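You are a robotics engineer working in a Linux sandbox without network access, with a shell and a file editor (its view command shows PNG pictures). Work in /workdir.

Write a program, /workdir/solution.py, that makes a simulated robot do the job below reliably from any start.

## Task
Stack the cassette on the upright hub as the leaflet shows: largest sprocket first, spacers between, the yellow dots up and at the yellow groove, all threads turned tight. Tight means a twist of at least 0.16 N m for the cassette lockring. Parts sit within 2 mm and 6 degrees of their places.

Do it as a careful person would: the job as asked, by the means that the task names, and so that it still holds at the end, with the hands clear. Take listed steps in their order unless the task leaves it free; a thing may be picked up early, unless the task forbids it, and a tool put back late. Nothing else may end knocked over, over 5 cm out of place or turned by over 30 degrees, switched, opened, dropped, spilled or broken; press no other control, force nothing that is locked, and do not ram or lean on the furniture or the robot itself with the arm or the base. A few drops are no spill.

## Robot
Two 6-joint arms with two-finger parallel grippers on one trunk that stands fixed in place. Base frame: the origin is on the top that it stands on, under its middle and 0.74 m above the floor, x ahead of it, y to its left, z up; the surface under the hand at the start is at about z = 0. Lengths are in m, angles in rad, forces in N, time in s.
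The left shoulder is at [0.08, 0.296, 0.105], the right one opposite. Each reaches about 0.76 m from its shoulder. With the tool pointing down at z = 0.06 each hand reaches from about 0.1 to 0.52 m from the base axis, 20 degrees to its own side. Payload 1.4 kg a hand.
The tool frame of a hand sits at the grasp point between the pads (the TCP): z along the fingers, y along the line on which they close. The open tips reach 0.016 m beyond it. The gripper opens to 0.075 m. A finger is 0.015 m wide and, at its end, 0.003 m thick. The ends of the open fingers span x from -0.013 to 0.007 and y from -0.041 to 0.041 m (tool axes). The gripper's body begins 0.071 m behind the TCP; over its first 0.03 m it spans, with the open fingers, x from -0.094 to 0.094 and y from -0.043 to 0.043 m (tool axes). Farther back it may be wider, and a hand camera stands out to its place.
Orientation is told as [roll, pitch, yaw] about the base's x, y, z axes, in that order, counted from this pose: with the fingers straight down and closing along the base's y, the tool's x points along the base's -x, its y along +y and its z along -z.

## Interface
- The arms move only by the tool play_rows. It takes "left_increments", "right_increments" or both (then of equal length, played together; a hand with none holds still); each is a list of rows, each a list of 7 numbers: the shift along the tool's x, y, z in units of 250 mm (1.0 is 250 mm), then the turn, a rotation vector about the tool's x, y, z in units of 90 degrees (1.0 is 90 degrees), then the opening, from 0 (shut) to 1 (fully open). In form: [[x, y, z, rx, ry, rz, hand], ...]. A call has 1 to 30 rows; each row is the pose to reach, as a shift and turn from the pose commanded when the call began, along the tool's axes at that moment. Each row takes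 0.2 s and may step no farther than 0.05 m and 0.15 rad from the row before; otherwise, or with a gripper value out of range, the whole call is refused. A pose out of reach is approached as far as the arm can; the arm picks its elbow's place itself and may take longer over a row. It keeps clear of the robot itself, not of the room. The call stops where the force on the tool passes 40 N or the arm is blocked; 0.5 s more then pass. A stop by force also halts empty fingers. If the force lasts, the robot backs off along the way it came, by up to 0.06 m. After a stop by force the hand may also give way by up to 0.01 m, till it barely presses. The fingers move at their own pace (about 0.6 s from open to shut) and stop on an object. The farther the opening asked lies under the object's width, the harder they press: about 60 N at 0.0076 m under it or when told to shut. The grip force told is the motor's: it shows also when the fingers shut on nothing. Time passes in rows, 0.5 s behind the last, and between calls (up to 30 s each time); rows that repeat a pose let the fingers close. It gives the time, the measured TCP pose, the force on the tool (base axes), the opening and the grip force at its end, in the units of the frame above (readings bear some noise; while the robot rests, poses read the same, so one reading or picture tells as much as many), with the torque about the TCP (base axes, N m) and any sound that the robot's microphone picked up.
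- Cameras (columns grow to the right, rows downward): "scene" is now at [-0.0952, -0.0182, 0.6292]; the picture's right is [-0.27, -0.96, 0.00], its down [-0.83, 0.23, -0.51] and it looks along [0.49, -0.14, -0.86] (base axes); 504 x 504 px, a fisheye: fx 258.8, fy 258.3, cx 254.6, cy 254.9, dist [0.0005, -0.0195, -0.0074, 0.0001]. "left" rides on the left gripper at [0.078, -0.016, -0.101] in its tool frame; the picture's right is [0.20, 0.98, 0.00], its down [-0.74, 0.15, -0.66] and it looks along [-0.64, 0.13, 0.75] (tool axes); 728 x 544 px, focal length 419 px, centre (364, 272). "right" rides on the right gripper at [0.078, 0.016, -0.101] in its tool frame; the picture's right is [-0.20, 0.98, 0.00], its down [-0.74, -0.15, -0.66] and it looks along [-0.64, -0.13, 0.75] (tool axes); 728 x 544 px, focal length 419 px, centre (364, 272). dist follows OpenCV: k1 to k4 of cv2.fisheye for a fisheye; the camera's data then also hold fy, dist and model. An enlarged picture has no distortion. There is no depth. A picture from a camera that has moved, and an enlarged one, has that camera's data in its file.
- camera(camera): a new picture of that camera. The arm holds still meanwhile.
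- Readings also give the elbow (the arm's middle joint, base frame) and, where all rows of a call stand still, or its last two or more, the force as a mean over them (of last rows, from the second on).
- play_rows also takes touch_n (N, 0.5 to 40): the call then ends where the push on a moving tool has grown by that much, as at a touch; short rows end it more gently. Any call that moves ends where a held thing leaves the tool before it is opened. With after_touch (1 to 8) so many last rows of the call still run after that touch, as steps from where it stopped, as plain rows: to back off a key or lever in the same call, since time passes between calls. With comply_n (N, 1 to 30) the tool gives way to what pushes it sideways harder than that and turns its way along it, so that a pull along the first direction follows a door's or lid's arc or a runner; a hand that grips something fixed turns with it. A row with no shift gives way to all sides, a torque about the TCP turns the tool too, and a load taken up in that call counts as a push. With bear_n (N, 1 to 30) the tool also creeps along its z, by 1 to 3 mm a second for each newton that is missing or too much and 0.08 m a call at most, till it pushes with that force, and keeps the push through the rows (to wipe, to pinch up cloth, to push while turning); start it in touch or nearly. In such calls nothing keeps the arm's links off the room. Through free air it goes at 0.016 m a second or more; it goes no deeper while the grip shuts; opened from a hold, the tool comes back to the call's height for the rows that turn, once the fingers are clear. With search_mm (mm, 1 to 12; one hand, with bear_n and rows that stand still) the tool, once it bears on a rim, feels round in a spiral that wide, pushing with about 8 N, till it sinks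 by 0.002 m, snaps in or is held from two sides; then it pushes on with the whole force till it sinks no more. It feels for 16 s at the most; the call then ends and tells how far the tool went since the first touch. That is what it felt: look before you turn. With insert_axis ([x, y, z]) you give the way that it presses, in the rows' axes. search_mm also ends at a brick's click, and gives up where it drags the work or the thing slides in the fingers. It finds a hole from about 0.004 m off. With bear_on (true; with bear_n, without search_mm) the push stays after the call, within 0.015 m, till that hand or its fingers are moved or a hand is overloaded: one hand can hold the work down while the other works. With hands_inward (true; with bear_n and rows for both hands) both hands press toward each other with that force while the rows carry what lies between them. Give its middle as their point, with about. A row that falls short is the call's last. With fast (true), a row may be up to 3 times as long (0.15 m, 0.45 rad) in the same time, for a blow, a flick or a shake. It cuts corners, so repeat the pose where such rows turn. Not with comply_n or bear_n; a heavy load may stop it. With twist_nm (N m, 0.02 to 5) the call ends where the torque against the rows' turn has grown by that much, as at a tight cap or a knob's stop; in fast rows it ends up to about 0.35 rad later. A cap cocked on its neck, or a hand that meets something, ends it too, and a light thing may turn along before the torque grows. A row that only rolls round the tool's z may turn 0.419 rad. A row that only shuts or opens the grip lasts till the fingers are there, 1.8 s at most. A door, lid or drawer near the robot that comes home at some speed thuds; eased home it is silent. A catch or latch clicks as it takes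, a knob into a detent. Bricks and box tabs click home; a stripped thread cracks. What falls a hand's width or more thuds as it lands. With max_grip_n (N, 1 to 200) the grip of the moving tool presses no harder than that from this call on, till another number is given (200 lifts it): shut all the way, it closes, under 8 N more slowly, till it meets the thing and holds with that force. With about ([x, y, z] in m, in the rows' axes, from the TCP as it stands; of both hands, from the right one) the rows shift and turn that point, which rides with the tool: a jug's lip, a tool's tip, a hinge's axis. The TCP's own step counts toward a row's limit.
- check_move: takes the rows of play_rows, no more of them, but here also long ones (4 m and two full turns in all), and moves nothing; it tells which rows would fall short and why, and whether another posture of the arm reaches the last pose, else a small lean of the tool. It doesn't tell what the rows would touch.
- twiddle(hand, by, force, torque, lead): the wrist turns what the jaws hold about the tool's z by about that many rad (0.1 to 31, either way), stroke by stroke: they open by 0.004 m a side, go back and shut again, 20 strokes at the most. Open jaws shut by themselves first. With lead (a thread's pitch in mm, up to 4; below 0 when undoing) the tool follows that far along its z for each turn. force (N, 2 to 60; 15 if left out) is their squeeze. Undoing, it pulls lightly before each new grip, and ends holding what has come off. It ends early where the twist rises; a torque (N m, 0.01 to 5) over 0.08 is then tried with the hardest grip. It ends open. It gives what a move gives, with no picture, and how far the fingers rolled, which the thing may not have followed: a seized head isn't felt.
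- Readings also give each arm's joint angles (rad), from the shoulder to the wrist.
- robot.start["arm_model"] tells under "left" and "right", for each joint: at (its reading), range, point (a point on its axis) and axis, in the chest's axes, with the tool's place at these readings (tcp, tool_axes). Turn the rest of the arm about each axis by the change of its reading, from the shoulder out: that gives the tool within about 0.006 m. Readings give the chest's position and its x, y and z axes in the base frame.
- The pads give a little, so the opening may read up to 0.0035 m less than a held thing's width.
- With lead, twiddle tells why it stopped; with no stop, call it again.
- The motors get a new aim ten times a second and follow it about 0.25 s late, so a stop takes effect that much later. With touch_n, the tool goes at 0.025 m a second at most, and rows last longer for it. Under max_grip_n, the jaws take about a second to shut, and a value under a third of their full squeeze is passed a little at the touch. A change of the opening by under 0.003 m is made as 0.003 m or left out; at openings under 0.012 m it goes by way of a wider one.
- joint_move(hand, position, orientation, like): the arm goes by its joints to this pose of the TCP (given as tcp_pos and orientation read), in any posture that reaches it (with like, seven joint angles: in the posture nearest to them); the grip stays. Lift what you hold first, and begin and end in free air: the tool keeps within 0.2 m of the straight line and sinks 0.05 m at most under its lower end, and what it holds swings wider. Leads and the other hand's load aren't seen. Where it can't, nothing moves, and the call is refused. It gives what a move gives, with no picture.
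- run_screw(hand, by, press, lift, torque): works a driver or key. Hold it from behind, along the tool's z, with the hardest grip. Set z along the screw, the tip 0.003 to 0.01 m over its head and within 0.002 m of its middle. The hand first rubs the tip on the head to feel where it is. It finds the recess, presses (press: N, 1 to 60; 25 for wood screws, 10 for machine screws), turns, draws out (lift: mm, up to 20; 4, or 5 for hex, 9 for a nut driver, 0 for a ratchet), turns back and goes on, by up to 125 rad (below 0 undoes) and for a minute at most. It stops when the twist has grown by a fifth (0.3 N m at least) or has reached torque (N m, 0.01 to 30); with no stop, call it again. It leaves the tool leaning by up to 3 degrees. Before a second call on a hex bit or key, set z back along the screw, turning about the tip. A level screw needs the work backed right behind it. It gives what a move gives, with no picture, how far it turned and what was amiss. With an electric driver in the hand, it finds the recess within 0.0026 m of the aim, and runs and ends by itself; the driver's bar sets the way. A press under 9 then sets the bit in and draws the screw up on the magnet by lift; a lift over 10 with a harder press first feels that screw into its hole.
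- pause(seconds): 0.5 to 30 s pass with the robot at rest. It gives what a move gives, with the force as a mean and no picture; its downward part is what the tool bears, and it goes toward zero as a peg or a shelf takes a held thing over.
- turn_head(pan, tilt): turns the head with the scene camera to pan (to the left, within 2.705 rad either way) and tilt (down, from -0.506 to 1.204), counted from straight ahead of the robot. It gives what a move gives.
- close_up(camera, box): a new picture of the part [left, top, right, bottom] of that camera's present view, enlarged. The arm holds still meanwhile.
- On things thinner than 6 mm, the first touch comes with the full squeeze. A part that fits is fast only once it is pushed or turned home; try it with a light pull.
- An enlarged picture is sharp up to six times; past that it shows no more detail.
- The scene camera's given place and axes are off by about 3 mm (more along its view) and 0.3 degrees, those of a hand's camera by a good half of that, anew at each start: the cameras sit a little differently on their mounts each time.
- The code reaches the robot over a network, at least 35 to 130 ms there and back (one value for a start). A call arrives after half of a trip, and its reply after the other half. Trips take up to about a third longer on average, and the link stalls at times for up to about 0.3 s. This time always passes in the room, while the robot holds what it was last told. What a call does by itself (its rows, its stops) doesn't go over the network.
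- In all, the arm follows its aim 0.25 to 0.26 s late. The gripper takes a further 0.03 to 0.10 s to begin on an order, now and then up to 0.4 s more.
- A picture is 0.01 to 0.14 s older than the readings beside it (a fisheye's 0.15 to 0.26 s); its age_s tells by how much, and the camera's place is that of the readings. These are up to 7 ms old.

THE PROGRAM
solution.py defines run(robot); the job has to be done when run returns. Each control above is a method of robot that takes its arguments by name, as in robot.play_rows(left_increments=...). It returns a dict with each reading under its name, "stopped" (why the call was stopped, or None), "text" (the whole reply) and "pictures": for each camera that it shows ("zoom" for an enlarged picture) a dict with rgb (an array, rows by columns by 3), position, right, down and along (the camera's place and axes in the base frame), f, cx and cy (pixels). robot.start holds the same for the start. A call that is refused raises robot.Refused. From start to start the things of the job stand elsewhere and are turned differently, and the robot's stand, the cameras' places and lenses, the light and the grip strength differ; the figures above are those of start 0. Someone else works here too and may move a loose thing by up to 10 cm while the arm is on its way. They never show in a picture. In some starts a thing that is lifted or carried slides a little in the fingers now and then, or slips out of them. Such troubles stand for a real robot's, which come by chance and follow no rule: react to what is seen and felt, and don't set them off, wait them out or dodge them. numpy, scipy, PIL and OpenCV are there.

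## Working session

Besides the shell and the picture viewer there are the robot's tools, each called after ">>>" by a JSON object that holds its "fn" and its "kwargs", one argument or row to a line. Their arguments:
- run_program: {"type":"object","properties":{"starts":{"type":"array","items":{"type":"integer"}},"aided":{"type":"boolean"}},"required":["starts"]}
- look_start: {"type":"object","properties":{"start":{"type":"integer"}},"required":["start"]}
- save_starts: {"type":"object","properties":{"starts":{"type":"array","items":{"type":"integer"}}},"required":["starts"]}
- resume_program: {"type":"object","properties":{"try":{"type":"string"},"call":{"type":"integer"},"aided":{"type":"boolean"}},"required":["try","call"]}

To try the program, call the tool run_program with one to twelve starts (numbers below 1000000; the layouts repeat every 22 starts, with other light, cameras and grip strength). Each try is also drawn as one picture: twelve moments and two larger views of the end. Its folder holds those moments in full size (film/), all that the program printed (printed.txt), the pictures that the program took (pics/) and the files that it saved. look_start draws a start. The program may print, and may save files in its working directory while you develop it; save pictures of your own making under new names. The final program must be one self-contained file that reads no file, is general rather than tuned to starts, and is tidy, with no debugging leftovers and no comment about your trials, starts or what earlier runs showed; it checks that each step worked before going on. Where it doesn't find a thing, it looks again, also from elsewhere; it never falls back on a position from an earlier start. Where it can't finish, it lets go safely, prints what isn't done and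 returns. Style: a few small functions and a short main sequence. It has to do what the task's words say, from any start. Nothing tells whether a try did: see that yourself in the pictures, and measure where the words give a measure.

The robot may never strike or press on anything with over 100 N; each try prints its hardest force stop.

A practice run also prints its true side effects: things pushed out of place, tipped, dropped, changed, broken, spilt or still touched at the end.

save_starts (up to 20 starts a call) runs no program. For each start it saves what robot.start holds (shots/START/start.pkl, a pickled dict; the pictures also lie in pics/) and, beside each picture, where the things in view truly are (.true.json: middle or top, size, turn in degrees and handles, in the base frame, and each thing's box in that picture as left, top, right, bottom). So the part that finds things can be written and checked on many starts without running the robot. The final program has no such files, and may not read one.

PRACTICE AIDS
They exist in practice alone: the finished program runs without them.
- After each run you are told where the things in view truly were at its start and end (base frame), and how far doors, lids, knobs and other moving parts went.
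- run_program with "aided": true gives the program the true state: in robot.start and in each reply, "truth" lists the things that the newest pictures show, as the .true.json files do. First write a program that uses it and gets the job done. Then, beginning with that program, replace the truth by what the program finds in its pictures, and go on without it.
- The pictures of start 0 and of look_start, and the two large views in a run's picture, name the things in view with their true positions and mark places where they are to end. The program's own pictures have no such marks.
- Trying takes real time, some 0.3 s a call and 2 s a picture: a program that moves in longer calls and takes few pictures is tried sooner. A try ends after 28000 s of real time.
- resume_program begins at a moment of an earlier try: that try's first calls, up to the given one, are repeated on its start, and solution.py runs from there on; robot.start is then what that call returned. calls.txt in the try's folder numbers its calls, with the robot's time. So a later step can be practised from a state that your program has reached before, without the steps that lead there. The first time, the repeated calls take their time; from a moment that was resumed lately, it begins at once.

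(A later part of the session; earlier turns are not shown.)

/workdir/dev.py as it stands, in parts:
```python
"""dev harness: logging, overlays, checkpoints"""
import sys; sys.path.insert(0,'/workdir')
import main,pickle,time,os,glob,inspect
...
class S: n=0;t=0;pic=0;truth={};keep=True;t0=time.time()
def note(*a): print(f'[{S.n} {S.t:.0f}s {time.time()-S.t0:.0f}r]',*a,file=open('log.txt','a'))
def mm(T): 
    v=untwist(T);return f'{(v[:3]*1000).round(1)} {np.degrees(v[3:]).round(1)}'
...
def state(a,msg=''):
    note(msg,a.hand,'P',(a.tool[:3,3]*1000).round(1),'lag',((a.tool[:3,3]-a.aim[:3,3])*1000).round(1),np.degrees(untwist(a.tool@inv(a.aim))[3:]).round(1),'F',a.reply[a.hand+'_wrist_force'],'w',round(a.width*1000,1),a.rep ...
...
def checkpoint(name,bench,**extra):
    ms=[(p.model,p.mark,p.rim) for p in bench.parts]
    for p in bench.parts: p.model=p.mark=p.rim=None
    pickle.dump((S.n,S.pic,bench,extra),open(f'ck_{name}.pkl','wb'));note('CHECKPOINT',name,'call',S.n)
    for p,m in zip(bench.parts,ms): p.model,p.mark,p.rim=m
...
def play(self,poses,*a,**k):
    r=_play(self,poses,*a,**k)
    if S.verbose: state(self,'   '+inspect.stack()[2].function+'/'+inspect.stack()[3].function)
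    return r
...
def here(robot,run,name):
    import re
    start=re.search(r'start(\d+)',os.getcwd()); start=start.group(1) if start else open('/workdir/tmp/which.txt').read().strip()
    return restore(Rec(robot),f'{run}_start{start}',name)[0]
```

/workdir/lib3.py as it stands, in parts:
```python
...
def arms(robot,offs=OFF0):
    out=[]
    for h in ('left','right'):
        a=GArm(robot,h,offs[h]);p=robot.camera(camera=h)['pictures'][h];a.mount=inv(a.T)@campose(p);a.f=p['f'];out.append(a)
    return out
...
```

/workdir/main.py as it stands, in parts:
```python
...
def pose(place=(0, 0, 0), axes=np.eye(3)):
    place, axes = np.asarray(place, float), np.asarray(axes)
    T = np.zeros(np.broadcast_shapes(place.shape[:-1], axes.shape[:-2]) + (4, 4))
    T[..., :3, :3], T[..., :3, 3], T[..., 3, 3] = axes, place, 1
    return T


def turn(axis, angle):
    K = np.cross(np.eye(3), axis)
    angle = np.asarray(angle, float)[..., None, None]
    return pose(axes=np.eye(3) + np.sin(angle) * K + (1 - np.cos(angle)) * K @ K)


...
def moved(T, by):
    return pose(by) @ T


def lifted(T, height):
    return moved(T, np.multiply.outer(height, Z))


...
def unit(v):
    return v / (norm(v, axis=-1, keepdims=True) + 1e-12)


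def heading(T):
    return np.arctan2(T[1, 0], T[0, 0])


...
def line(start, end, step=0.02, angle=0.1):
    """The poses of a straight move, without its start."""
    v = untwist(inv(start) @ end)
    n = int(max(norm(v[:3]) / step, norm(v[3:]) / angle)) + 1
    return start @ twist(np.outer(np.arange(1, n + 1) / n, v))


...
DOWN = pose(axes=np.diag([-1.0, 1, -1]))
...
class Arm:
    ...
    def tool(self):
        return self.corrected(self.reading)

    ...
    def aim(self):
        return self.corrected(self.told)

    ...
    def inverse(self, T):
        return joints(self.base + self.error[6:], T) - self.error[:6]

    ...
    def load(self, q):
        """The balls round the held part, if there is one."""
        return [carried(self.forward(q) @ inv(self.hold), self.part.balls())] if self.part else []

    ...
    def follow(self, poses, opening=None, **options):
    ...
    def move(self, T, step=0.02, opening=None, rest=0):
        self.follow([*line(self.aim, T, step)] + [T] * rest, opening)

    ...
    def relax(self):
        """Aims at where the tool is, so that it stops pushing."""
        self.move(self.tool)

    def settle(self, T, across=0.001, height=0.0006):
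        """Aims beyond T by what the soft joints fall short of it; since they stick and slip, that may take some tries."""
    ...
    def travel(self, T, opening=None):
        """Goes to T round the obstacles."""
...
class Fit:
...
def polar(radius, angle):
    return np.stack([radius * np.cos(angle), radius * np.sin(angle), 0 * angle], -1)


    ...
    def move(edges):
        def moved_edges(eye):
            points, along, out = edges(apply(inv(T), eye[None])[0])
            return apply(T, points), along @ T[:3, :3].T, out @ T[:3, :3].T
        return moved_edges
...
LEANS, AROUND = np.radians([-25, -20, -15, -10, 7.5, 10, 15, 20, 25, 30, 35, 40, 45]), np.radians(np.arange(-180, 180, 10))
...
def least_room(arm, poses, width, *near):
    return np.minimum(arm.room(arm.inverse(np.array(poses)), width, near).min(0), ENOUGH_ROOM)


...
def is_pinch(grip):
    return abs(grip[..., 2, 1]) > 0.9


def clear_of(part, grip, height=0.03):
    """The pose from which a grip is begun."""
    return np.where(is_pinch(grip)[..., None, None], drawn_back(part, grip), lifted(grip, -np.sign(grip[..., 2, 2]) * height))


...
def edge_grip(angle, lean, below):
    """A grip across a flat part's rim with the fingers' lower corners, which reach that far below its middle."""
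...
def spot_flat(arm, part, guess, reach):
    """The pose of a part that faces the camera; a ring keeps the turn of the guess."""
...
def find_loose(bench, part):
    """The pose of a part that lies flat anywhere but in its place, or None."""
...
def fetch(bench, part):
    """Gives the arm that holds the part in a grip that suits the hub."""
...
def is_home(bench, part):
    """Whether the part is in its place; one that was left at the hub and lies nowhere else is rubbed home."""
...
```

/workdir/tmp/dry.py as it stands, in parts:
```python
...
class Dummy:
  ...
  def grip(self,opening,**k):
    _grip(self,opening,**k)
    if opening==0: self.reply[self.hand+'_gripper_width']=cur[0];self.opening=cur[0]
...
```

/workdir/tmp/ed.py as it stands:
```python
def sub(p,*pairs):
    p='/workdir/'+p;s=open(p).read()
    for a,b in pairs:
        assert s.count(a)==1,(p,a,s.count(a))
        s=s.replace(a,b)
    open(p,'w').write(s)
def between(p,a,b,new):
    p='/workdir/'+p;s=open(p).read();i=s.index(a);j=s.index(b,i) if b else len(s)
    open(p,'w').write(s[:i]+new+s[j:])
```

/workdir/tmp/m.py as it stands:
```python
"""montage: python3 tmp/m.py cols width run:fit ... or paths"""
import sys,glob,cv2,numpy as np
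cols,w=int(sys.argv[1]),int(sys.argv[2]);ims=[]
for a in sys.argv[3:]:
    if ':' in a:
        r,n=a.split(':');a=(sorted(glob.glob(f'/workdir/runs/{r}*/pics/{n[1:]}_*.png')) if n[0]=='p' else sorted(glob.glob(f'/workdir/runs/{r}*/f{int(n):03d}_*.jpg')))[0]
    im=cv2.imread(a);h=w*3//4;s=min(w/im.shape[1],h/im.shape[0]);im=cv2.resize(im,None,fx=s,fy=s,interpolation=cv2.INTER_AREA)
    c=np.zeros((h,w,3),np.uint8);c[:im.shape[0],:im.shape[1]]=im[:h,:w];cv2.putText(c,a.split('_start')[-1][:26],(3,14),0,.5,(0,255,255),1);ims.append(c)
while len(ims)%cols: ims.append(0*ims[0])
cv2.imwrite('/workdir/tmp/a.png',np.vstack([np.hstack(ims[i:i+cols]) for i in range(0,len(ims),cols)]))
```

```bash
cd /workdir
cat > solution.py <<'E'
import sys; sys.path.insert(0,'/workdir')
from dev import *
def run(robot):
    b=here(robot,'052','a');part=b.parts[0];arm=b.arms[0];S.keep=False
    for lean,force,push in [(l,f,p) for l in (25,8) for f in (15,30) for p in (0.022,0.035)]+[(0,15,0.03),(0,30,0.03)]:
      try:
        note('===',lean,force,push);arm.barred=[]
        ang=np.pi/2+np.arange(36)*np.pi/18;span=part.radius-0.017
        mid=polar(part.radius-span/2,ang)
        grips=np.concatenate([pose(mid)@(edge_grip(ang+s*np.pi/2,np.radians(lean),0.0006) if lean else turn(Z,ang+s*np.pi/2)@DOWN@pose(-0.015*Z)) for s in (1,-1)])
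        room=least_room(arm,[lifted(part.loose,h)@grips for h in (0,0.03)],span+0.008,'room','board','rack','foot')
        q=arm.inverse(part.loose@grips)
        k=(room-0.03*abs(q[:,5])-0.03*abs(q[:,4])).argmax();grip=grips[k];note('k',k,room[k],q[k])
        arm.travel(part.loose@clear_of(part,grip),span+0.008)
        seen=spot_flat(arm,part,part.loose,0.022);part.loose=seen;raw=S.last[1].place
        close=seen@clear_of(part,grip,0.006)
        arm.follow([*line(arm.aim,close,0.01)]);arm.settle(close)
        arm.move(lifted(arm.aim,-0.006-push),0.005,rest=1);state(arm,'down');note('rel',mm(inv(raw@grip)@arm.tool))
        axis=unit((arm.aim[:3,0])*(1,1,0));P=pose((arm.tool@pose(0.015*Z))[:3,3])
        for _ in range(1):
            arm.follow(P@turn(axis,np.radians([3,-3,2,-2,1,-1,0.5,0]))@inv(P)@arm.aim);note('rel',mm(inv(raw@grip)@arm.tool))
        arm.follow([arm.aim]*6,0,max_grip_n=force);state(arm,'shut');note('rel',mm(inv(raw@grip)@arm.tool))
        low=arm.tool
        if arm.width>0.03:
            for h in (0.0,0.010,0.04):
                arm.move(lifted(low,h),0.003,rest=1);note('   up',mm(inv(low)@arm.tool),round(arm.width*1000,1))
            arm.move(lifted(low,0.05)@turn(Y,0.2),rest=1);arm.move(lifted(low,0.05)@turn(Y,-0.1),rest=1)
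            arm.move(moved(low,(-0.04,0,0.05)),0.045);arm.move(moved(low,(0.0,0,0.04)),0.045);state(arm,'SHAKEN')
            arm.move(lifted(low,0.0),0.005,rest=1)
      except Trouble as e:
        pass
      arm.relax();arm.grip(span+0.008,max_grip_n=200)
      arm.move(lifted(arm.aim,0.03),0.01)
E
```

```text
(no output)
```

>>> {"fn": "resume_program", "kwargs": {
  "try": "052_start254",
  "call": 56
}}

```text
start 254: the program ran to its end; ended at 290 s after 126 calls; force stops 0; side effects: none; picture: runs/056_start254/film.png
truly, at the start (base frame, m): thirty six tooth sprocket middle [0.316, 0.075, 0.086], turned 64.0 degrees; sprocket spacer middle [0.416, -0.262, 0.027], turned -109.0 degrees; thirty two tooth sprocket middle [0.282, 0.092, 0.078], turned 64.0 degrees; sprocket spacer middle [0.392, -0.33, 0.027], turned -109.0 degrees; twenty eight tooth sprocket middle [0.247, 0.109, 0.07], turned 64.0 degrees; sprocket spacer middle [0.368, -0.398, 0.027], turned -109.0 degrees; twenty four tooth sprocket middle [0.213, 0.125, 0.062], turned 64.0 degrees; sprocket spacer middle [0.344, -0.466, 0.027], turned -109.0 degrees; twenty one tooth sprocket middle [0.178, 0.142, 0.056], turned 64.0 degrees; eighteen tooth sprocket middle [0.144, 0.159, 0.05], turned 64.0 degrees; sprocket spacer middle [0.338, -0.273, 0.027], turned -109.0 degrees; sixteen tooth sprocket middle [0.11, 0.176, 0.046], turned 64.0 degrees; sprocket spacer middle [0.314, -0.341, 0.027], turned -109.0 degrees; fourteen tooth sprocket middle [0.269, -0.223, 0.025], turned -109.0 degrees; sprocket spacer middle [0.29, -0.409, 0.027], turned -109.0 degrees; twelve tooth sprocket middle [0.239, -0.308, 0.025], turned -109.0 degrees
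truly, at the end (base frame, m): thirty six tooth sprocket middle [0.462, -0.004, 0.001], turned -38.0 degrees; thirty two tooth sprocket middle [0.282, 0.092, 0.078], turned 64.0 degrees; twenty eight tooth sprocket middle [0.247, 0.109, 0.07], turned 64.0 degrees; twenty four tooth sprocket middle [0.213, 0.125, 0.062], turned 64.0 degrees; twenty one tooth sprocket middle [0.178, 0.142, 0.057], turned 64.0 degrees; eighteen tooth sprocket middle [0.144, 0.159, 0.051], turned 64.0 degrees; sixteen tooth sprocket middle [0.11, 0.176, 0.047], turned 64.0 degrees; fourteen tooth sprocket middle [0.269, -0.223, 0.025], turned -109.0 degrees; twelve tooth sprocket middle [0.239, -0.308, 0.025], turned -109.0 degrees; eleven tooth sprocket middle [0.211, -0.388, 0.026], turned -109.0 degrees; cassette lockring middle [0.183, -0.468, 0.025], turned -109.0 degrees; sprocket board middle [0.212, 0.126, 0.014], turned -116.0 degrees; cassette leaflet middle [0.611, -0.264, 0.133], turned -91.0 degrees; red pedal body middle [0.425, 0.375, 0.06], turned -90.0 degrees; bronze sleeve middle [0.35, 0.375, 0.053], turned -90.0 degrees; right pedal board middle [0.33, 0.375, 0.021], turned -90.0 degrees
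```

```bash
cd /workdir && grep -v "spot_flat\|trouble\|\] k " runs/056_start254/log.txt | cut -d']' -f2- | cut -c1-110
```

```text
 === 25 15 0.022
 down left P [480.2  66.1  15. ] lag [-0.5  0.5 20.6] [-0.3 -0.3 -0.1] F [-0.7, 0.1, 9.8] w 65.6 0.1
 rel [ 0.7 -0.6 -0.4] [ 0.1 -0.9  0.2]
 rel [ 0.6 -0.2 -0.4] [ 0.1 -1.4  0.2]
 shut left P [486.7  61.5  14.9] lag [ 6.  -4.1 20.4] [-1.6 -2.3 -0.1] F [-2.1, 0.8, 4.7] w 57.8 14.0
 rel [-6.5 -0.6  3. ] [ 0.  -3.3  0.2]
    up [-2.4  0.2  0.3] [ 0.1 -0.4 -0. ] 57.8
    up [ 2.1 -0.3 -3.3] [ 0.2  1.1 -0.1] 57.5
   !! play_rows stopped in row 3 (left hand): the held thing left the tool; the commanded pose is now the meas
 === 25 15 0.035
 down left P [482.7  63.   14.2] lag [ 1.3  0.5 36.7] [-0.9 -1.4 -0.3] F [-2.0, 1.7, 14.8] w 66.0 0.1
 rel [ 0.2 -0.4  0.9] [ 0.1 -1.6  0.2]
 rel [-0.2 -0.4  1.2] [ 0.  -1.8 -0.1]
 shut left P [498.9  53.8  14.3] lag [17.5 -8.7 36.8] [-3.2 -5.2  0.2] F [-0.4, 1.5, 7.1] w 57.8 12.3
 rel [-16.8   0.4   8.6] [-0.2 -6.1 -0.2]
    up [-1.1  0.6 -0.6] [ 0.  -0.2 -0. ] 57.8
    up [ 2.1 -0.  -4.4] [-0.   1.1 -0. ] 57.5
   !! play_rows stopped in row 4 (left hand): the held thing left the tool; the commanded pose is now the meas
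 === 25 30 0.022
 down left P [494.4  55.   15.2] lag [ 1.1  0.7 24.7] [-0.3 -0.9  0.2] F [0.6, -0.2, 9.9] w 65.6 0.1
 rel [-0.6 -0.8  0.1] [-0.2 -1.  -0. ]
 rel [-0.8 -0.4  0.4] [ 0.  -1.4 -0. ]
 shut left P [502.8  50.2  15. ] lag [ 9.5 -4.  24.5] [-1.8 -3.1 -0. ] F [-1.1, 0.7, 6.1] w 57.5 27.4
 rel [-9.4 -0.8  4.4] [-0.  -3.7  0.1]
    up [-0.6  0.  -1. ] [-0.  -0.1 -0. ] 57.5
    up [ 1.1  0.3 -5. ] [-0.1  1.   0. ] 57.5
    up [-13.3   0.5 -30.4] [-0.2  1.1 -0. ] 57.5
   !! play_rows stopped in row 2 (left hand): the held thing left the tool; the commanded pose is now the meas
 === 25 30 0.035
 down left P [480.9  46.7  14.3] lag [-0.5  0.7 33.8] [-0.5 -1.1 -0.1] F [-2.4, 2.2, 13.7] w 66.0 0.1
 rel [1.2 0.5 0.7] [ 0.  -1.5  0.1]
 rel [1.  0.1 0.6] [ 0.  -1.7  0.2]
 shut left P [488.   43.3  14.6] lag [ 6.7 -2.7 34.1] [-1.3 -2.9 -0.1] F [-3.6, 2.1, 11.5] w 57.5 26.3
 rel [-6.1 -0.2  3.7] [ 0.1 -3.6  0.1]
    up [-0.7 -0.4 -1.3] [-0.1 -0.3  0.1] 57.5
    up [ 1.4  0.2 -4.3] [-0.2  0.8  0.1] 57.1
   !! play_rows stopped in row 4 (left hand): the held thing left the tool; the commanded pose is now the meas
 === 8 15 0.022
 down left P [457.7  46.8  15.4] lag [-2.8 -1.  24.9] [-0.5 -0.7 -0.4] F [2.7, -2.0, 10.2] w 65.6 0.2
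 rel [ 1.4  0.7 -0.7] [ 0.7 -1.2 -0.1]
 rel [ 0.8  1.1 -1. ] [ 0.8 -1.4  0. ]
 shut left P [457.2  49.4  14.9] lag [-3.2  1.6 24.4] [-0.1 -0.8 -0.8] F [0.1, -0.5, 8.6] w 57.8 15.1
 rel [ 1.3  3.3 -0.3] [ 0.3 -1.4  0.3]
   !! play_rows stopped in row 10 (left hand): the held thing left the tool; the commanded pose is now the mea
 === 8 15 0.035
 down left P [453.8  48.1  15.3] lag [-2.  -1.  31.7] [-0.9 -0.9 -0.1] F [0.8, 0.2, 11.5] w 65.6 0.3
 rel [ 1.3  0.1 -0.7] [ 1.1 -1.7 -0.2]
 rel [ 1.2  0.4 -0.5] [ 1.  -2.2  0.1]
 shut left P [453.1  50.6  14.8] lag [-2.7  1.5 31.1] [-0.2 -1.2 -0.3] F [-0.4, 0.0, 11.2] w 57.8 14.3
 rel [ 1.5  2.6 -0.1] [ 0.6 -2.2  0.1]
    up [-1.3 -0.2 -1.4] [ 0.3 -0.4  0.1] 57.5
   !! play_rows stopped in row 3 (left hand): the held thing left the tool; the commanded pose is now the meas
 === 8 30 0.022
 down left P [460.9  51.8  15.7] lag [-1.7 -1.1 19.7] [-0.3 -0.5 -0.2] F [3.6, -3.0, 8.2] w 66.3 0.0
 rel [-0.1  0.2 -1.2] [ 0.6 -1.6 -0.1]
 rel [ 0.3  0.1 -1.2] [ 1.  -2.  -0.2]
   !! play_rows stopped in row 1 (left hand): the held thing left the tool; the commanded pose is now the meas
 === 8 30 0.035
 down left P [461.3  42.   14.7] lag [ 0.4 -1.2 33. ] [-0.9 -1.1 -0. ] F [1.2, -1.4, 12.2] w 66.0 0.1
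 rel [0.8 0.4 0.4] [ 0.4 -1.8  0.1]
 rel [0.6 0.6 0.4] [ 0.3 -2.4  0.4]
   !! play_rows stopped in row 1 (left hand): the held thing left the tool; the commanded pose is now the meas
 === 0 15 0.03
 === 0 30 0.03
```

```bash
cd /workdir && ls runs/045_start262/ck_* | head -30 | xargs -n1 basename | tr '\n' ' '; grep -n "CHECKPOINT 0\|CHECKPOINT 1 \|lift_from" runs/045_start262/log.txt | head -4 | cut -c1-150; python3 - <<'E'
import sys; sys.path.insert(0,'/workdir')
from dev import *
import pickle
for s in (262,245,256,250):
    b=pickle.load(open(f'runs/045_start{s}/ck_0.pkl','rb'))[2]
    print(s,'hub',b.hub[:3,3],'rack',b.rack[:3,3],np.degrees(heading(b.rack)),'board',b.board[:3,3],np.degrees(heading(b.board)))
E
python3 tmp/m.py 2 800 runs/045_start262/film/$(ls runs/045_start262/film | head -1) runs/056_start254/film/$(ls runs/056_start254/film | tail -1)
```

```text
ck_0.pkl ck_1.pkl ck_10.pkl ck_11.pkl ck_12.pkl ck_13.pkl ck_14.pkl ck_2.pkl ck_3.pkl ck_4.pkl ck_5.pkl ck_6.pkl ck_7.pkl ck_8.pkl ck_9.pkl ck_end.pkl 13:[26 67s 60r] CHECKPOINT 0 call 26
18:[34 84s 76r] lift_from_slot left P [395.5 210.1 138.9] lag [-1.1  0.6 -1. ] [-0.   0.4  0. ] F [-0.5, 0.3, -1.6] w 1.0 54.6
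33:[58 144s 142r] CHECKPOINT 1 call 58
58:[101 231s 231r] lift_from_slot left P [355.9 192.5 140.8] lag [-0.5  0.1 -1.5] [ 0.1  0.1 -0. ] F [-0.1, 0.2, -2.3] w 1.0 55.1
262 hub [0.31 0.01 0.16] rack [0.28 0.15 0.  ] -0.5 board [ 0.26 -0.28  0.  ] 7.0
245 hub [ 0.25 -0.04  0.16] rack [0.25 0.16 0.  ] -17.000000000000004 board [ 0.29 -0.31  0.  ] -2.0
256 hub [ 0.31 -0.09  0.16] rack [0.26 0.1  0.  ] -0.5 board [ 0.31 -0.4   0.  ] -15.5
250 hub [ 0.31 -0.08  0.16] rack [0.3  0.13 0.  ] 29.500000000000004 board [ 0.28 -0.36  0.  ] -12.5
```

View /workdir/tmp/a.png

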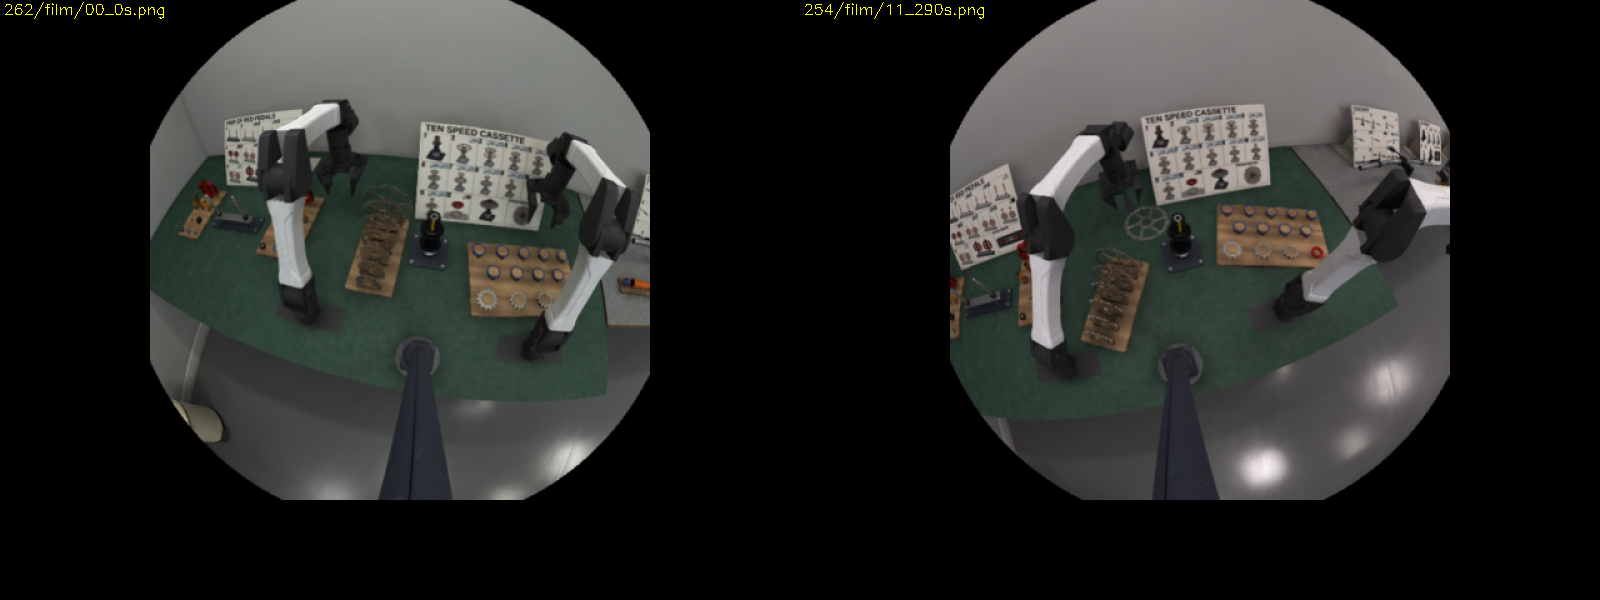

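```bash
cd /workdir && cat >> dev.py <<'E'
def lay(b,arm,xy,z=0.07,flip=False):
    """dev only: lets the held part fall flat at xy"""
    part=arm.part
    yaws=turn(Z,AROUND)@turn(X,np.pi*flip)
    for zz in np.arange(z,0.25,0.01):
        places=pose([*xy,zz])@yaws
        room=arm.room(arm.inverse(places@arm.hold))
        if room.max()>0.012: break
    T=places[room.argmax()]@arm.hold;note('lay at',zz,room.max())
    arm.travel(T);arm.part=None
    arm.play([T]*2,np.clip(arm.width+0.012,0.02,0.075))
    if is_pinch(arm.hold): arm.play([T@pose(-0.045*Z)])
E
cat > solution.py <<'E'
import sys; sys.path.insert(0,'/workdir')
from dev import *
def run(robot):
    b=here(robot,'045','0');part=b.parts[0];S.keep=False
    arm=fetch(b,part);lay(b,arm,(0.165,-0.04))
    note('home',is_home(b,part));checkpoint('a',b)
    for lean,force,push in [(l,f,0.008) for l in (25,8,35,15) for f in (14,25,35)]:
      try:
        note('===',lean,force,push);arm.barred=[]
        ang=np.pi/2+np.arange(36)*np.pi/18;span=part.radius-0.017
        mid=polar(part.radius-span/2,ang)
        grips=np.concatenate([pose(mid)@(edge_grip(ang+s*np.pi/2,np.radians(lean),0.0006) if lean else turn(Z,ang+s*np.pi/2)@DOWN@pose(-0.015*Z)) for s in (1,-1)])
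        room=least_room(arm,[lifted(part.loose,h)@grips for h in (0,0.03)],span+0.008,'room','board','rack','foot')
        q=arm.inverse(part.loose@grips)
        k=(room-0.003*abs(q[:,5])-0.003*abs(q[:,4])).argmax();grip=grips[k];note('k',k,room[k],q[k])
        arm.travel(part.loose@clear_of(part,grip),span+0.008)
        seen=spot_flat(arm,part,part.loose,0.022);part.loose=seen;raw=S.last[1].place
        close=seen@clear_of(part,grip,0.006)
        arm.follow([*line(arm.aim,close,0.01)]);arm.settle(close)
        arm.move(lifted(arm.aim,-0.006-push),0.005,rest=1);state(arm,'down');note('rel',mm(inv(raw@grip)@arm.tool))
        arm.follow([arm.aim]*6,0,max_grip_n=force);state(arm,'shut')
        low=arm.tool
        if arm.width>0.03:
            for h in (0.010,0.04):
                arm.move(lifted(low,h),0.004,rest=1);note('   up',mm(inv(low)@arm.tool),round(arm.width*1000,1))
            for _ in range(2): arm.follow([arm.aim]*20);note('   held',round(arm.width*1000,1))
            arm.move(lifted(low,0.05)@turn(Y,0.2),rest=1);arm.move(lifted(low,0.05)@turn(Y,-0.1),rest=1)
            arm.move(moved(low,(-0.0,0.04,0.05)),0.045);arm.move(moved(low,(0.0,0,0.04)),0.045);state(arm,'SHAKEN')
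            arm.move(lifted(low,0.0),0.005,rest=1)
      except Trouble as e:
        pass
      arm.relax();arm.grip(span+0.008,max_grip_n=200)
      arm.move(lifted(arm.aim,0.03),0.01)
E
echo 262 > tmp/which.txt
```

```text
(no output)
```

>>> {"fn": "resume_program", "kwargs": {
  "try": "045_start262",
  "call": 26
}}

```text
start 262: the program ran to its end; ended at 175 s after 70 calls; force stops 0; side effects: none; picture: runs/057_start262/film.png
truly, at the start (base frame, m): thirty six tooth sprocket middle [0.394, 0.154, 0.086], turned 90.0 degrees; sprocket spacer middle [0.329, -0.128, 0.027], turned -84.0 degrees; thirty two tooth sprocket middle [0.356, 0.155, 0.078], turned 90.0 degrees; twenty eight tooth sprocket middle [0.318, 0.155, 0.07], turned 90.0 degrees; sprocket spacer middle [0.345, -0.272, 0.027], turned -84.0 degrees; twenty four tooth sprocket middle [0.28, 0.155, 0.062], turned 90.0 degrees; sprocket spacer middle [0.353, -0.343, 0.027], turned -84.0 degrees; twenty one tooth sprocket middle [0.241, 0.155, 0.056], turned 90.0 degrees; sprocket spacer middle [0.361, -0.415, 0.027], turned -84.0 degrees; eighteen tooth sprocket middle [0.203, 0.156, 0.05], turned 90.0 degrees; sprocket spacer middle [0.263, -0.172, 0.027], turned -84.0 degrees; sixteen tooth sprocket middle [0.165, 0.156, 0.046], turned 90.0 degrees; sprocket spacer middle [0.271, -0.244, 0.027], turned -84.0 degrees; fourteen tooth sprocket middle [0.179, -0.157, 0.025], turned -84.0 degrees; sprocket spacer middle [0.279, -0.315, 0.027], turned -84.0 degrees; twelve tooth sprocket middle [0.189, -0.247, 0.025], turned -84.0 degrees
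truly, at the end (base frame, m): thirty six tooth sprocket middle [0.161, -0.028, 0.001], turned -76.0 degrees; thirty two tooth sprocket middle [0.357, 0.155, 0.078], turned 90.0 degrees; twenty eight tooth sprocket middle [0.318, 0.155, 0.07], turned 90.0 degrees; twenty four tooth sprocket middle [0.28, 0.155, 0.062], turned 90.0 degrees; twenty one tooth sprocket middle [0.241, 0.155, 0.057], turned 90.0 degrees; eighteen tooth sprocket middle [0.203, 0.156, 0.051], turned 90.0 degrees; sprocket spacer middle [0.263, -0.172, 0.027], turned -84.0 degrees; sixteen tooth sprocket middle [0.165, 0.156, 0.047], turned 90.0 degrees; fourteen tooth sprocket middle [0.179, -0.157, 0.025], turned -84.0 degrees; twelve tooth sprocket middle [0.189, -0.247, 0.025], turned -84.0 degrees; eleven tooth sprocket middle [0.199, -0.331, 0.026], turned -84.0 degrees; cassette lockring middle [0.208, -0.416, 0.025], turned -84.0 degrees
```

```bash
cd /workdir && grep -v "spot_flat\|find_loose\|trouble" runs/057_start262/log.txt | cut -d']' -f2- | cut -c1-110
```

```text
 plan 36 left from -5 tip 70 side 1 turn 0 rolled 0.0 0.2
 f011 spot_racked share 0.84 off [-3.6  2.3 -3.9] [0.2 1.8 0.5] at [394.9 153.3  82.9]
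 plan 36 left from -5 tip 70 side 1 turn 0 rolled 0.5 0.2
 pinch left P [395.7 208.9 118.9] lag [-0.1  0.1  0.1] [-0.  0.  0.] F [-0.4, 0.0, 0.3] w 1.0 55.3
 pinch_racked left P [392.8 208.9 119.1] lag [ 1.  -0.1  0.1] [-0.1 -0.  -0.1] F [3.2, -0.5, 2.5] w 1.0 54.8
 lift_from_slot left P [391.  209.3 139.2] lag [-0.8  0.4 -0.8] [ 0.   0.2 -0. ] F [-1.3, 0.7, -2.3] w 1.0 55.
 lay at 0.16999999999999996 0.01664253802809414
   !! ['left hand out of reach, approached as far as the arm can: row 1 (row 1: joint 5 at its end (1 is at th
 loose [159.6 -30.4   1. ] [   6.9 -179.3    0. ]
 home False
 CHECKPOINT a call 60
 === 25 14 0.008
 k 27 -0.01 [-1.45  2.32  0.24 -3.04  0.01 -0.03]
 === 25 25 0.008
 k 27 -0.01 [-1.45  2.32  0.24 -3.04  0.01 -0.03]
 === 25 35 0.008
 k 27 -0.01 [-1.45  2.32  0.24 -3.04  0.01 -0.03]
 === 8 14 0.008
 k 43 -0.01 [-1.17  2.03  1.08 -3.29 -0.01  0.04]
 === 8 25 0.008
 k 43 -0.01 [-1.17  2.03  1.08 -3.29 -0.01  0.04]
 === 8 35 0.008
 k 43 -0.01 [-1.17  2.03  1.08 -3.29 -0.01  0.04]
 === 35 14 0.008
 k 27 -0.01 [-1.45  2.24  0.24 -3.14  0.02 -0.03]
 === 35 25 0.008
 k 27 -0.01 [-1.45  2.24  0.24 -3.14  0.02 -0.03]
 === 35 35 0.008
 k 27 -0.01 [-1.45  2.24  0.24 -3.14  0.02 -0.03]
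 === 15 14 0.008
 k 43 -0.01 [-1.17  2.08  0.86 -3.26 -0.01  0.03]
 === 15 25 0.008
 k 43 -0.01 [-1.17  2.08  0.86 -3.26 -0.01  0.03]
 === 15 35 0.008
 k 43 -0.01 [-1.17  2.08  0.86 -3.26 -0.01  0.03]
```

```bash
cd /workdir && python3 - <<'E'
import sys; sys.path.insert(0,'tmp')
from ed import *
sub('solution.py',("""    b=here(robot,'045','0');part=b.parts[0];S.keep=False
    arm=fetch(b,part);lay(b,arm,(0.165,-0.04))
    note('home',is_home(b,part));checkpoint('a',b)
""","""    b=here(robot,'057','a');part=b.parts[0];S.keep=False;arm=b.arms[0]
    part.loose=part.loose@turn(Y,np.pi)
"""))
E
sed -n 58,62p runs/057_start262/calls.txt
```

```text
58 110.1 s close_up
59 110.3 s close_up
60 110.7 s close_up
61 116.2 s play_rows
62 117.1 s play_rows
```

>>> {"fn": "resume_program", "kwargs": {
  "try": "057_start262",
  "call": 60
}}

```text
start 262: the program ran to its end; ended at 181 s after 61 calls; force stops 0; side effects: none; picture: runs/058_start262/film.png
truly, at the start (base frame, m): thirty six tooth sprocket middle [0.394, 0.154, 0.086], turned 90.0 degrees; sprocket spacer middle [0.329, -0.128, 0.027], turned -84.0 degrees; thirty two tooth sprocket middle [0.356, 0.155, 0.078], turned 90.0 degrees; twenty eight tooth sprocket middle [0.318, 0.155, 0.07], turned 90.0 degrees; sprocket spacer middle [0.345, -0.272, 0.027], turned -84.0 degrees; twenty four tooth sprocket middle [0.28, 0.155, 0.062], turned 90.0 degrees; sprocket spacer middle [0.353, -0.343, 0.027], turned -84.0 degrees; twenty one tooth sprocket middle [0.241, 0.155, 0.056], turned 90.0 degrees; sprocket spacer middle [0.361, -0.415, 0.027], turned -84.0 degrees; eighteen tooth sprocket middle [0.203, 0.156, 0.05], turned 90.0 degrees; sprocket spacer middle [0.263, -0.172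, 0.027], turned -84.0 degrees; sixteen tooth sprocket middle [0.165, 0.156, 0.046], turned 90.0 degrees; sprocket spacer middle [0.271, -0.244, 0.027], turned -84.0 degrees; fourteen tooth sprocket middle [0.179, -0.157, 0.025], turned -84.0 degrees; sprocket spacer middle [0.279, -0.315, 0.027], turned -84.0 degrees; twelve tooth sprocket middle [0.189, -0.247, 0.025], turned -84.0 degrees
truly, at the end (base frame, m): thirty six tooth sprocket middle [0.121, 0.021, 0.001], turned 146.0 degrees; sprocket spacer middle [0.329, -0.128, 0.027], turned -84.0 degrees; thirty two tooth sprocket middle [0.357, 0.155, 0.078], turned 90.0 degrees; sprocket spacer middle [0.337, -0.2, 0.027], turned -84.0 degrees; sprocket spacer middle [0.345, -0.272, 0.027], turned -84.0 degrees; sprocket spacer middle [0.353, -0.343, 0.027], turned -84.0 degrees; twenty one tooth sprocket middle [0.241, 0.155, 0.057], turned 90.0 degrees; sprocket spacer middle [0.361, -0.415, 0.027], turned -84.0 degrees; eighteen tooth sprocket middle [0.203, 0.156, 0.051], turned 90.0 degrees; sixteen tooth sprocket middle [0.165, 0.156, 0.047], turned 90.0 degrees; sprocket spacer middle [0.271, -0.244, 0.027], turned -84.0 degrees; fourteen tooth sprocket middle [0.179, -0.157, 0.025], turned -84.0 degrees; sprocket spacer middle [0.279, -0.315, 0.027], turned -84.0 degrees; twelve tooth sprocket middle [0.189, -0.247, 0.025], turned -84.0 degrees; sprocket spacer middle [0.287, -0.387, 0.027], turned -84.0 degrees; eleven tooth sprocket middle [0.199, -0.331, 0.026], turned -84.0 degrees
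```

```bash
cd /workdir && grep -v "spot_flat\|find_loose\|trouble" runs/058_start262/log.txt | cut -d']' -f2- | cut -c1-110
```

```text
 === 25 14 0.008
 k 60 0.018417108568989694 [-1.14  0.29  1.91  0.6  -0.35  0.82]
 === 25 25 0.008
 k 60 0.018417108568989694 [-1.14  0.29  1.91  0.6  -0.35  0.82]
 === 25 35 0.008
 k 60 0.018417108568989694 [-1.14  0.29  1.91  0.6  -0.35  0.82]
 === 8 14 0.008
 k 10 0.02 [-1.42  0.37  1.78  0.8  -0.01 -0.11]
 === 8 25 0.008
 k 10 0.02 [-1.42  0.37  1.78  0.8  -0.01 -0.11]
 === 8 35 0.008
 k 10 0.02 [-1.42  0.37  1.78  0.8  -0.01 -0.11]
 === 35 14 0.008
 k 68 0.02 [-1.31 -0.05  2.36  0.29  0.35 -0.61]
 === 35 25 0.008
 k 68 0.02 [-1.31 -0.05  2.36  0.29  0.35 -0.61]
 === 35 35 0.008
 k 68 0.02 [-1.31 -0.05  2.36  0.29  0.35 -0.61]
 === 15 14 0.008
 k 10 0.02 [-1.43  0.27  1.92  0.64  0.01 -0.11]
 === 15 25 0.008
 k 10 0.02 [-1.43  0.27  1.92  0.64  0.01 -0.11]
 === 15 35 0.008
 k 10 0.02 [-1.43  0.27  1.92  0.64  0.01 -0.11]
```

```bash
cd /workdir && head -12 runs/058_start262/log.txt | cut -c1-170; python3 tmp/m.py 3 600 058:31 $(ls runs/058_start262/film/*.png | sed -n '1p;12p')
```

```text
[60 0s 39r] === 25 14 0.008
[60 0s 39r] k 60 0.018417108568989694 [-1.14  0.29  1.91  0.6  -0.35  0.82]
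[63 120s 46r] f030 spot_flat share 0.11 off [  4.1 -25.6  16.1] [ 2.1 -3.2 -5.6] at [165.8 -55.6  17.1]
[63 120s 46r]   ?? trouble ('the 36 tooth sprocket is not seen in its place',) ['spot_flat', 'run', '<module>', '_run_code', '_run_module_as_main']
[66 124s 49r] === 25 25 0.008
[66 124s 49r] k 60 0.018417108568989694 [-1.14  0.29  1.91  0.6  -0.35  0.82]
[68 125s 51r] f031 spot_flat share 0.12 off [  1.6 -25.   21.9] [ 2.4  1.9 12.2] at [163.3 -55.2  22.9]
[68 125s 51r]   ?? trouble ('the 36 tooth sprocket is not seen in its place',) ['spot_flat', 'run', '<module>', '_run_code', '_run_module_as_main']
[71 128s 54r] === 25 35 0.008
[71 128s 54r] k 60 0.018417108568989694 [-1.14  0.29  1.91  0.6  -0.35  0.82]
[73 130s 56r] f032 spot_flat share 0.12 off [ -1.6 -25.6  12.8] [ 3.  -1.4 -7. ] at [160.  -56.   13.8]
[73 130s 56r]   ?? trouble ('the 36 tooth sprocket is not seen in its place',) ['spot_flat', 'run', '<module>', '_run_code', '_run_module_as_main']
```

View /workdir/tmp/a.png

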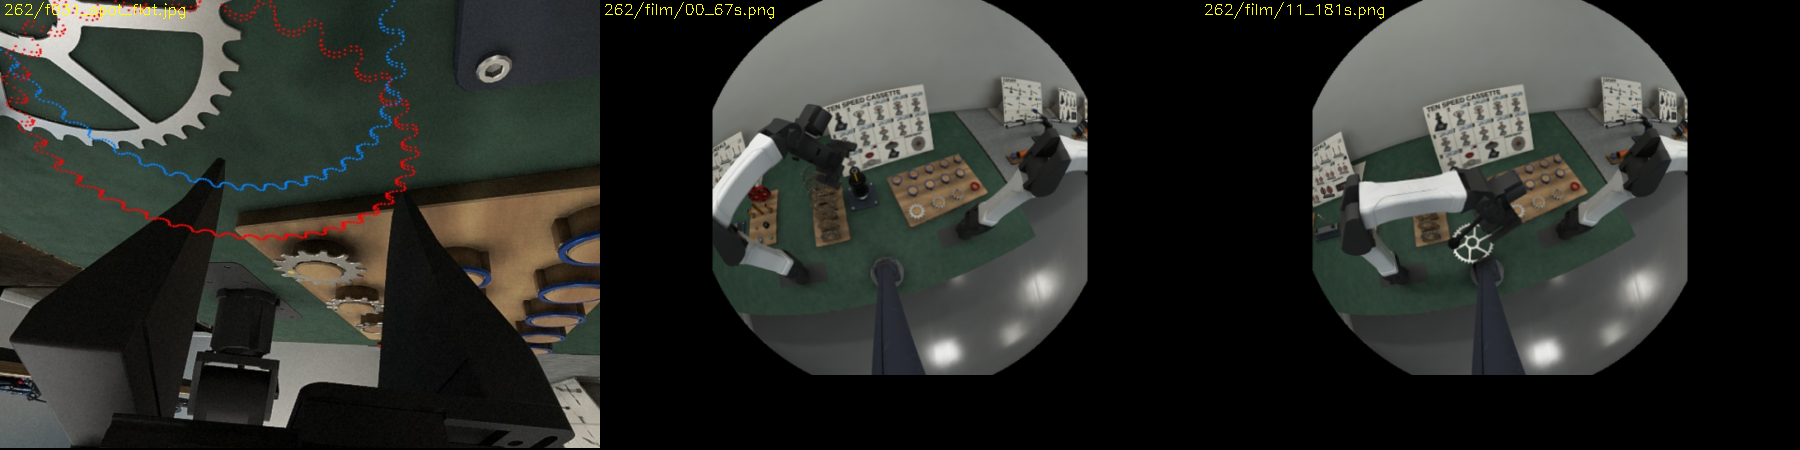

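```bash
cd /workdir && python3 - <<'E'
import sys; sys.path.insert(0,'tmp')
from ed import *
sub('solution.py',("""    part.loose=part.loose@turn(Y,np.pi)
""","""    part.loose=find_loose(b,part)
    part.loose=part.loose@turn(Y,np.pi*(part.loose[2,2]<0))
"""))
E
```

```text
(no output)
```

>>> {"fn": "resume_program", "kwargs": {
  "try": "057_start262",
  "call": 60
}}

```text
start 262: the program ran to its end; ended at 345 s after 166 calls; force stops 0; side effects: none; picture: runs/059_start262/film.png
truly, at the start (base frame, m): thirty six tooth sprocket middle [0.394, 0.154, 0.086], turned 90.0 degrees; sprocket spacer middle [0.329, -0.128, 0.027], turned -84.0 degrees; thirty two tooth sprocket middle [0.356, 0.155, 0.078], turned 90.0 degrees; twenty eight tooth sprocket middle [0.318, 0.155, 0.07], turned 90.0 degrees; sprocket spacer middle [0.345, -0.272, 0.027], turned -84.0 degrees; twenty four tooth sprocket middle [0.28, 0.155, 0.062], turned 90.0 degrees; sprocket spacer middle [0.353, -0.343, 0.027], turned -84.0 degrees; twenty one tooth sprocket middle [0.241, 0.155, 0.056], turned 90.0 degrees; sprocket spacer middle [0.361, -0.415, 0.027], turned -84.0 degrees; eighteen tooth sprocket middle [0.203, 0.156, 0.05], turned 90.0 degrees; sprocket spacer middle [0.263, -0.172, 0.027], turned -84.0 degrees; sixteen tooth sprocket middle [0.165, 0.156, 0.046], turned 90.0 degrees; sprocket spacer middle [0.271, -0.244, 0.027], turned -84.0 degrees; fourteen tooth sprocket middle [0.179, -0.157, 0.025], turned -84.0 degrees; sprocket spacer middle [0.279, -0.315, 0.027], turned -84.0 degrees; twelve tooth sprocket middle [0.189, -0.247, 0.025], turned -84.0 degrees
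truly, at the end (base frame, m): thirty six tooth sprocket middle [0.147, 0.002, 0.001], turned 156.0 degrees; sprocket spacer middle [0.329, -0.128, 0.027], turned -84.0 degrees; sprocket spacer middle [0.337, -0.2, 0.027], turned -84.0 degrees; sprocket spacer middle [0.345, -0.272, 0.027], turned -84.0 degrees; twenty four tooth sprocket middle [0.28, 0.155, 0.062], turned 90.0 degrees; sprocket spacer middle [0.353, -0.343, 0.027], turned -84.0 degrees; twenty one tooth sprocket middle [0.241, 0.155, 0.057], turned 90.0 degrees; sprocket spacer middle [0.361, -0.415, 0.027], turned -84.0 degrees; eighteen tooth sprocket middle [0.203, 0.156, 0.051], turned 90.0 degrees; sprocket spacer middle [0.263, -0.172, 0.027], turned -84.0 degrees; sixteen tooth sprocket middle [0.165, 0.156, 0.047], turned 90.0 degrees; sprocket spacer middle [0.271, -0.244, 0.027], turned -84.0 degrees; fourteen tooth sprocket middle [0.179, -0.157, 0.025], turned -84.0 degrees; sprocket spacer middle [0.279, -0.315, 0.027], turned -84.0 degrees; twelve tooth sprocket middle [0.189, -0.247, 0.025], turned -84.0 degrees; sprocket spacer middle [0.287, -0.387, 0.027], turned -84.0 degrees
```

```bash
cd /workdir && grep -v "spot_flat\|find_loose\|trouble\|\] k " runs/059_start262/log.txt | cut -d']' -f2- | cut -c1-110
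```

```text
 loose [119.4  18.7   1. ] [ 0.2  0.6 56.3]
 === 25 14 0.008
 down left P [159.7  31.3  18.4] lag [-0.1 -0.1  7.9] [-0.3 -0.1 -0. ] F [1.0, 3.4, 8.2] w 65.7 0.1
 rel [-0.9 -1.  -0.5] [-1.   0.5  0.8]
 shut left P [158.6  27.4  18. ] lag [-1.2 -4.1  7.5] [-1.6  0.2 -0.2] F [-0.2, 1.7, 5.0] w 57.4 14.5
    up [ 0.3  0.5 -7. ] [-0.2  0.9 -0. ] 57.4
   !! play_rows stopped in row 9 (left hand): the held thing left the tool; the commanded pose is now the meas
 === 25 25 0.008
 down left P [159.6  30.4  18.3] lag [ 0.6 -1.   8.2] [-0.4 -0.1  0.1] F [0.3, 2.3, 8.9] w 65.7 0.0
 rel [-1.4 -0.3 -0.4] [-1.2  0.8  0.3]
 shut left P [158.8  27.4  18.2] lag [-0.2 -3.9  8.1] [-1.2  0.1 -0.2] F [0.1, 1.8, 6.4] w 57.1 26.1
    up [ 0.2  0.1 -6.8] [-0.2  0.9  0.3] 57.1
   !! play_rows stopped in row 9 (left hand): the held thing left the tool; the commanded pose is now the meas
 === 25 35 0.008
 down left P [158.9  30.3  18.6] lag [ 0.  -1.5  7.8] [-0.3  0.1 -0.2] F [-0.1, 1.0, 7.4] w 66.0 0.1
 rel [-2.8 -0.5  0.2] [-0.9  0.7  0.5]
 shut left P [158.4  26.6  18.2] lag [-0.4 -5.2  7.4] [-1.6  0.1 -0.2] F [-0.4, 0.7, 3.9] w 57.1 30.9
    up [-0.4  1.3 -7. ] [-0.2  0.8 -0.2] 57.1
   !! play_rows stopped in row 9 (left hand): the held thing left the tool; the commanded pose is now the meas
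 === 8 14 0.008
 down left P [160.4  25.   17.4] lag [-0.4 -1.9  7.1] [-0.5 -0.2 -0.3] F [0.1, 0.1, 5.7] w 65.3 0.0
 rel [-3.  -1.4 -0.8] [-1.1  0.   0.1]
 shut left P [152.4  21.9  17.3] lag [-8.4 -5.   7. ] [-1.5  2.1 -0.5] F [-2.3, 0.6, 4.5] w 7.3 22.6
 === 8 25 0.008
 down left P [174.2  30.1  17.3] lag [-0.2 -1.9  7. ] [-0.4 -0.2  0.1] F [1.1, -0.6, 4.4] w 65.7 0.1
 rel [-2.1 -0.9 -0.8] [-1.   0.2  0.1]
 shut left P [173.6  29.9  17.2] lag [-0.7 -2.2  7. ] [-0.6  0.1 -0.8] F [0.3, -0.6, 5.3] w 57.1 26.4
   !! play_rows stopped in row 4 (left hand): the held thing left the tool; the commanded pose is now the meas
 === 8 35 0.008
 down left P [175.6  25.   16.8] lag [-0.2 -0.6  9.5] [-0.4  0.2 -0.2] F [0.6, 0.4, 7.8] w 66.3 0.2
 rel [-0.4 -0.5 -1. ] [-0.9  0.8  0.1]
 shut left P [171.6  17.8  18.2] lag [-4.1 -7.8 10.9] [-1.9  1.1 -0. ] F [-1.7, -0.4, 6.6] w 0.0 0.0
 === 35 14 0.008
 down left P [189.7  32.9  17.5] lag [-0.3 -0.8  8. ] [-0.2  0.1 -0.4] F [0.0, 3.9, 9.9] w 66.0 0.0
 rel [-0.7 -0.3  0.3] [-0.7  0.8  0.5]
 shut left P [192.9  27.3  17.3] lag [ 2.9 -6.5  7.8] [-1.7 -0.9 -0.1] F [0.8, 1.4, 5.5] w 18.8 0.1
 === 35 25 0.008
 down left P [144.4 -36.   18.7] lag [ 0.9 -1.1 11.4] [-0.6 -0.4 -0. ] F [-2.0, 0.3, 6.6] w 65.3 0.1
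 rel [-0.6 -1.1 -0.4] [-0.5 -1.4  0.5]
 shut left P [145.  -39.1  18.3] lag [ 1.5 -4.2 11. ] [-1.4 -0.5  0.2] F [-0.8, 0.8, 4.2] w 56.1 20.9
    up [-4.   0.7 -4.8] [-0.6 -0.1  0.3] 56.1
    up [-21.3   0.  -28.9] [-0.6 -0.1  0.3] 56.1
    held 56.1
    held 56.1
 SHAKEN left P [146.4 -37.8  57. ] lag [ 1.4  1.3 -1.3] [-0.   0.1  0.3] F [1.1, 3.4, -1.7] w 56.1 21.1
 === 35 35 0.008
 down left P [183.   28.3  18. ] lag [ 0.3 -0.6  9.3] [-0.   0.3 -0.2] F [-0.2, 4.4, 10.9] w 66.0 0.0
 rel [-0.6 -0.5 -0.4] [-0.8  1.   0.7]
 shut left P [184.6  20.8  17.8] lag [ 2.  -8.1  9.2] [-2.  -0.1 -0.1] F [-0.3, 1.0, 3.7] w 57.1 31.4
    up [ 0.3  0.9 -6.1] [-0.2  1.5  0. ] 57.1
    up [-18.1   0.8 -30.7] [-0.3  1.6  0.1] 57.1
    held 57.1
    held 57.1
 SHAKEN left P [183.1  25.   54.3] lag [-1.5  4.2 -3.6] [1.1 0.1 0. ] F [-0.9, 2.1, -1.2] w 57.1 32.1
 === 15 14 0.008
 down left P [188.6  15.1  17.5] lag [-0.5 -0.7 10.6] [-0.4  0.3 -0.1] F [0.1, 0.3, 7.9] w 66.0 0.1
 rel [-0.2 -0.2 -0.9] [-1.   0.8  0.1]
 shut left P [187.2  14.5  17. ] lag [-1.9 -1.3 10.1] [-0.7  0.6 -0.1] F [-1.2, 0.9, 6.9] w 57.8 13.9
   !! play_rows stopped in row 7 (left hand): the held thing left the tool; the commanded pose is now the meas
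 === 15 25 0.008
 down left P [171.   39.9  17.6] lag [-0.2 -0.1  9.6] [-0.2 -0.2 -0.1] F [-0.7, 0.5, 10.2] w 66.0 0.1
 rel [-0.   0.6 -1.2] [-1.  -0.1  0.4]
 shut left P [170.3  37.5  17. ] lag [-0.9 -2.5  9. ] [-1.1  0.2 -0.4] F [-0.7, -0.2, 7.3] w 56.8 27.0
   !! play_rows stopped in row 5 (left hand): the held thing left the tool; the commanded pose is now the meas
 === 15 35 0.008
 down left P [187.4  11.4  17.5] lag [ 0.1 -1.6  9.6] [-0.4  0.1 -0.1] F [0.7, -0.3, 7.4] w 65.3 0.1
 rel [-1.3 -0.7 -0.5] [-0.8  0.8  0.3]
 shut left P [186.7  11.1  17.6] lag [-0.6 -1.9  9.6] [-0.5  0.3  0.2] F [-1.2, -1.2, 5.7] w 57.1 32.7
   !! play_rows stopped in row 5 (left hand): the held thing left the tool; the commanded pose is now the meas
```

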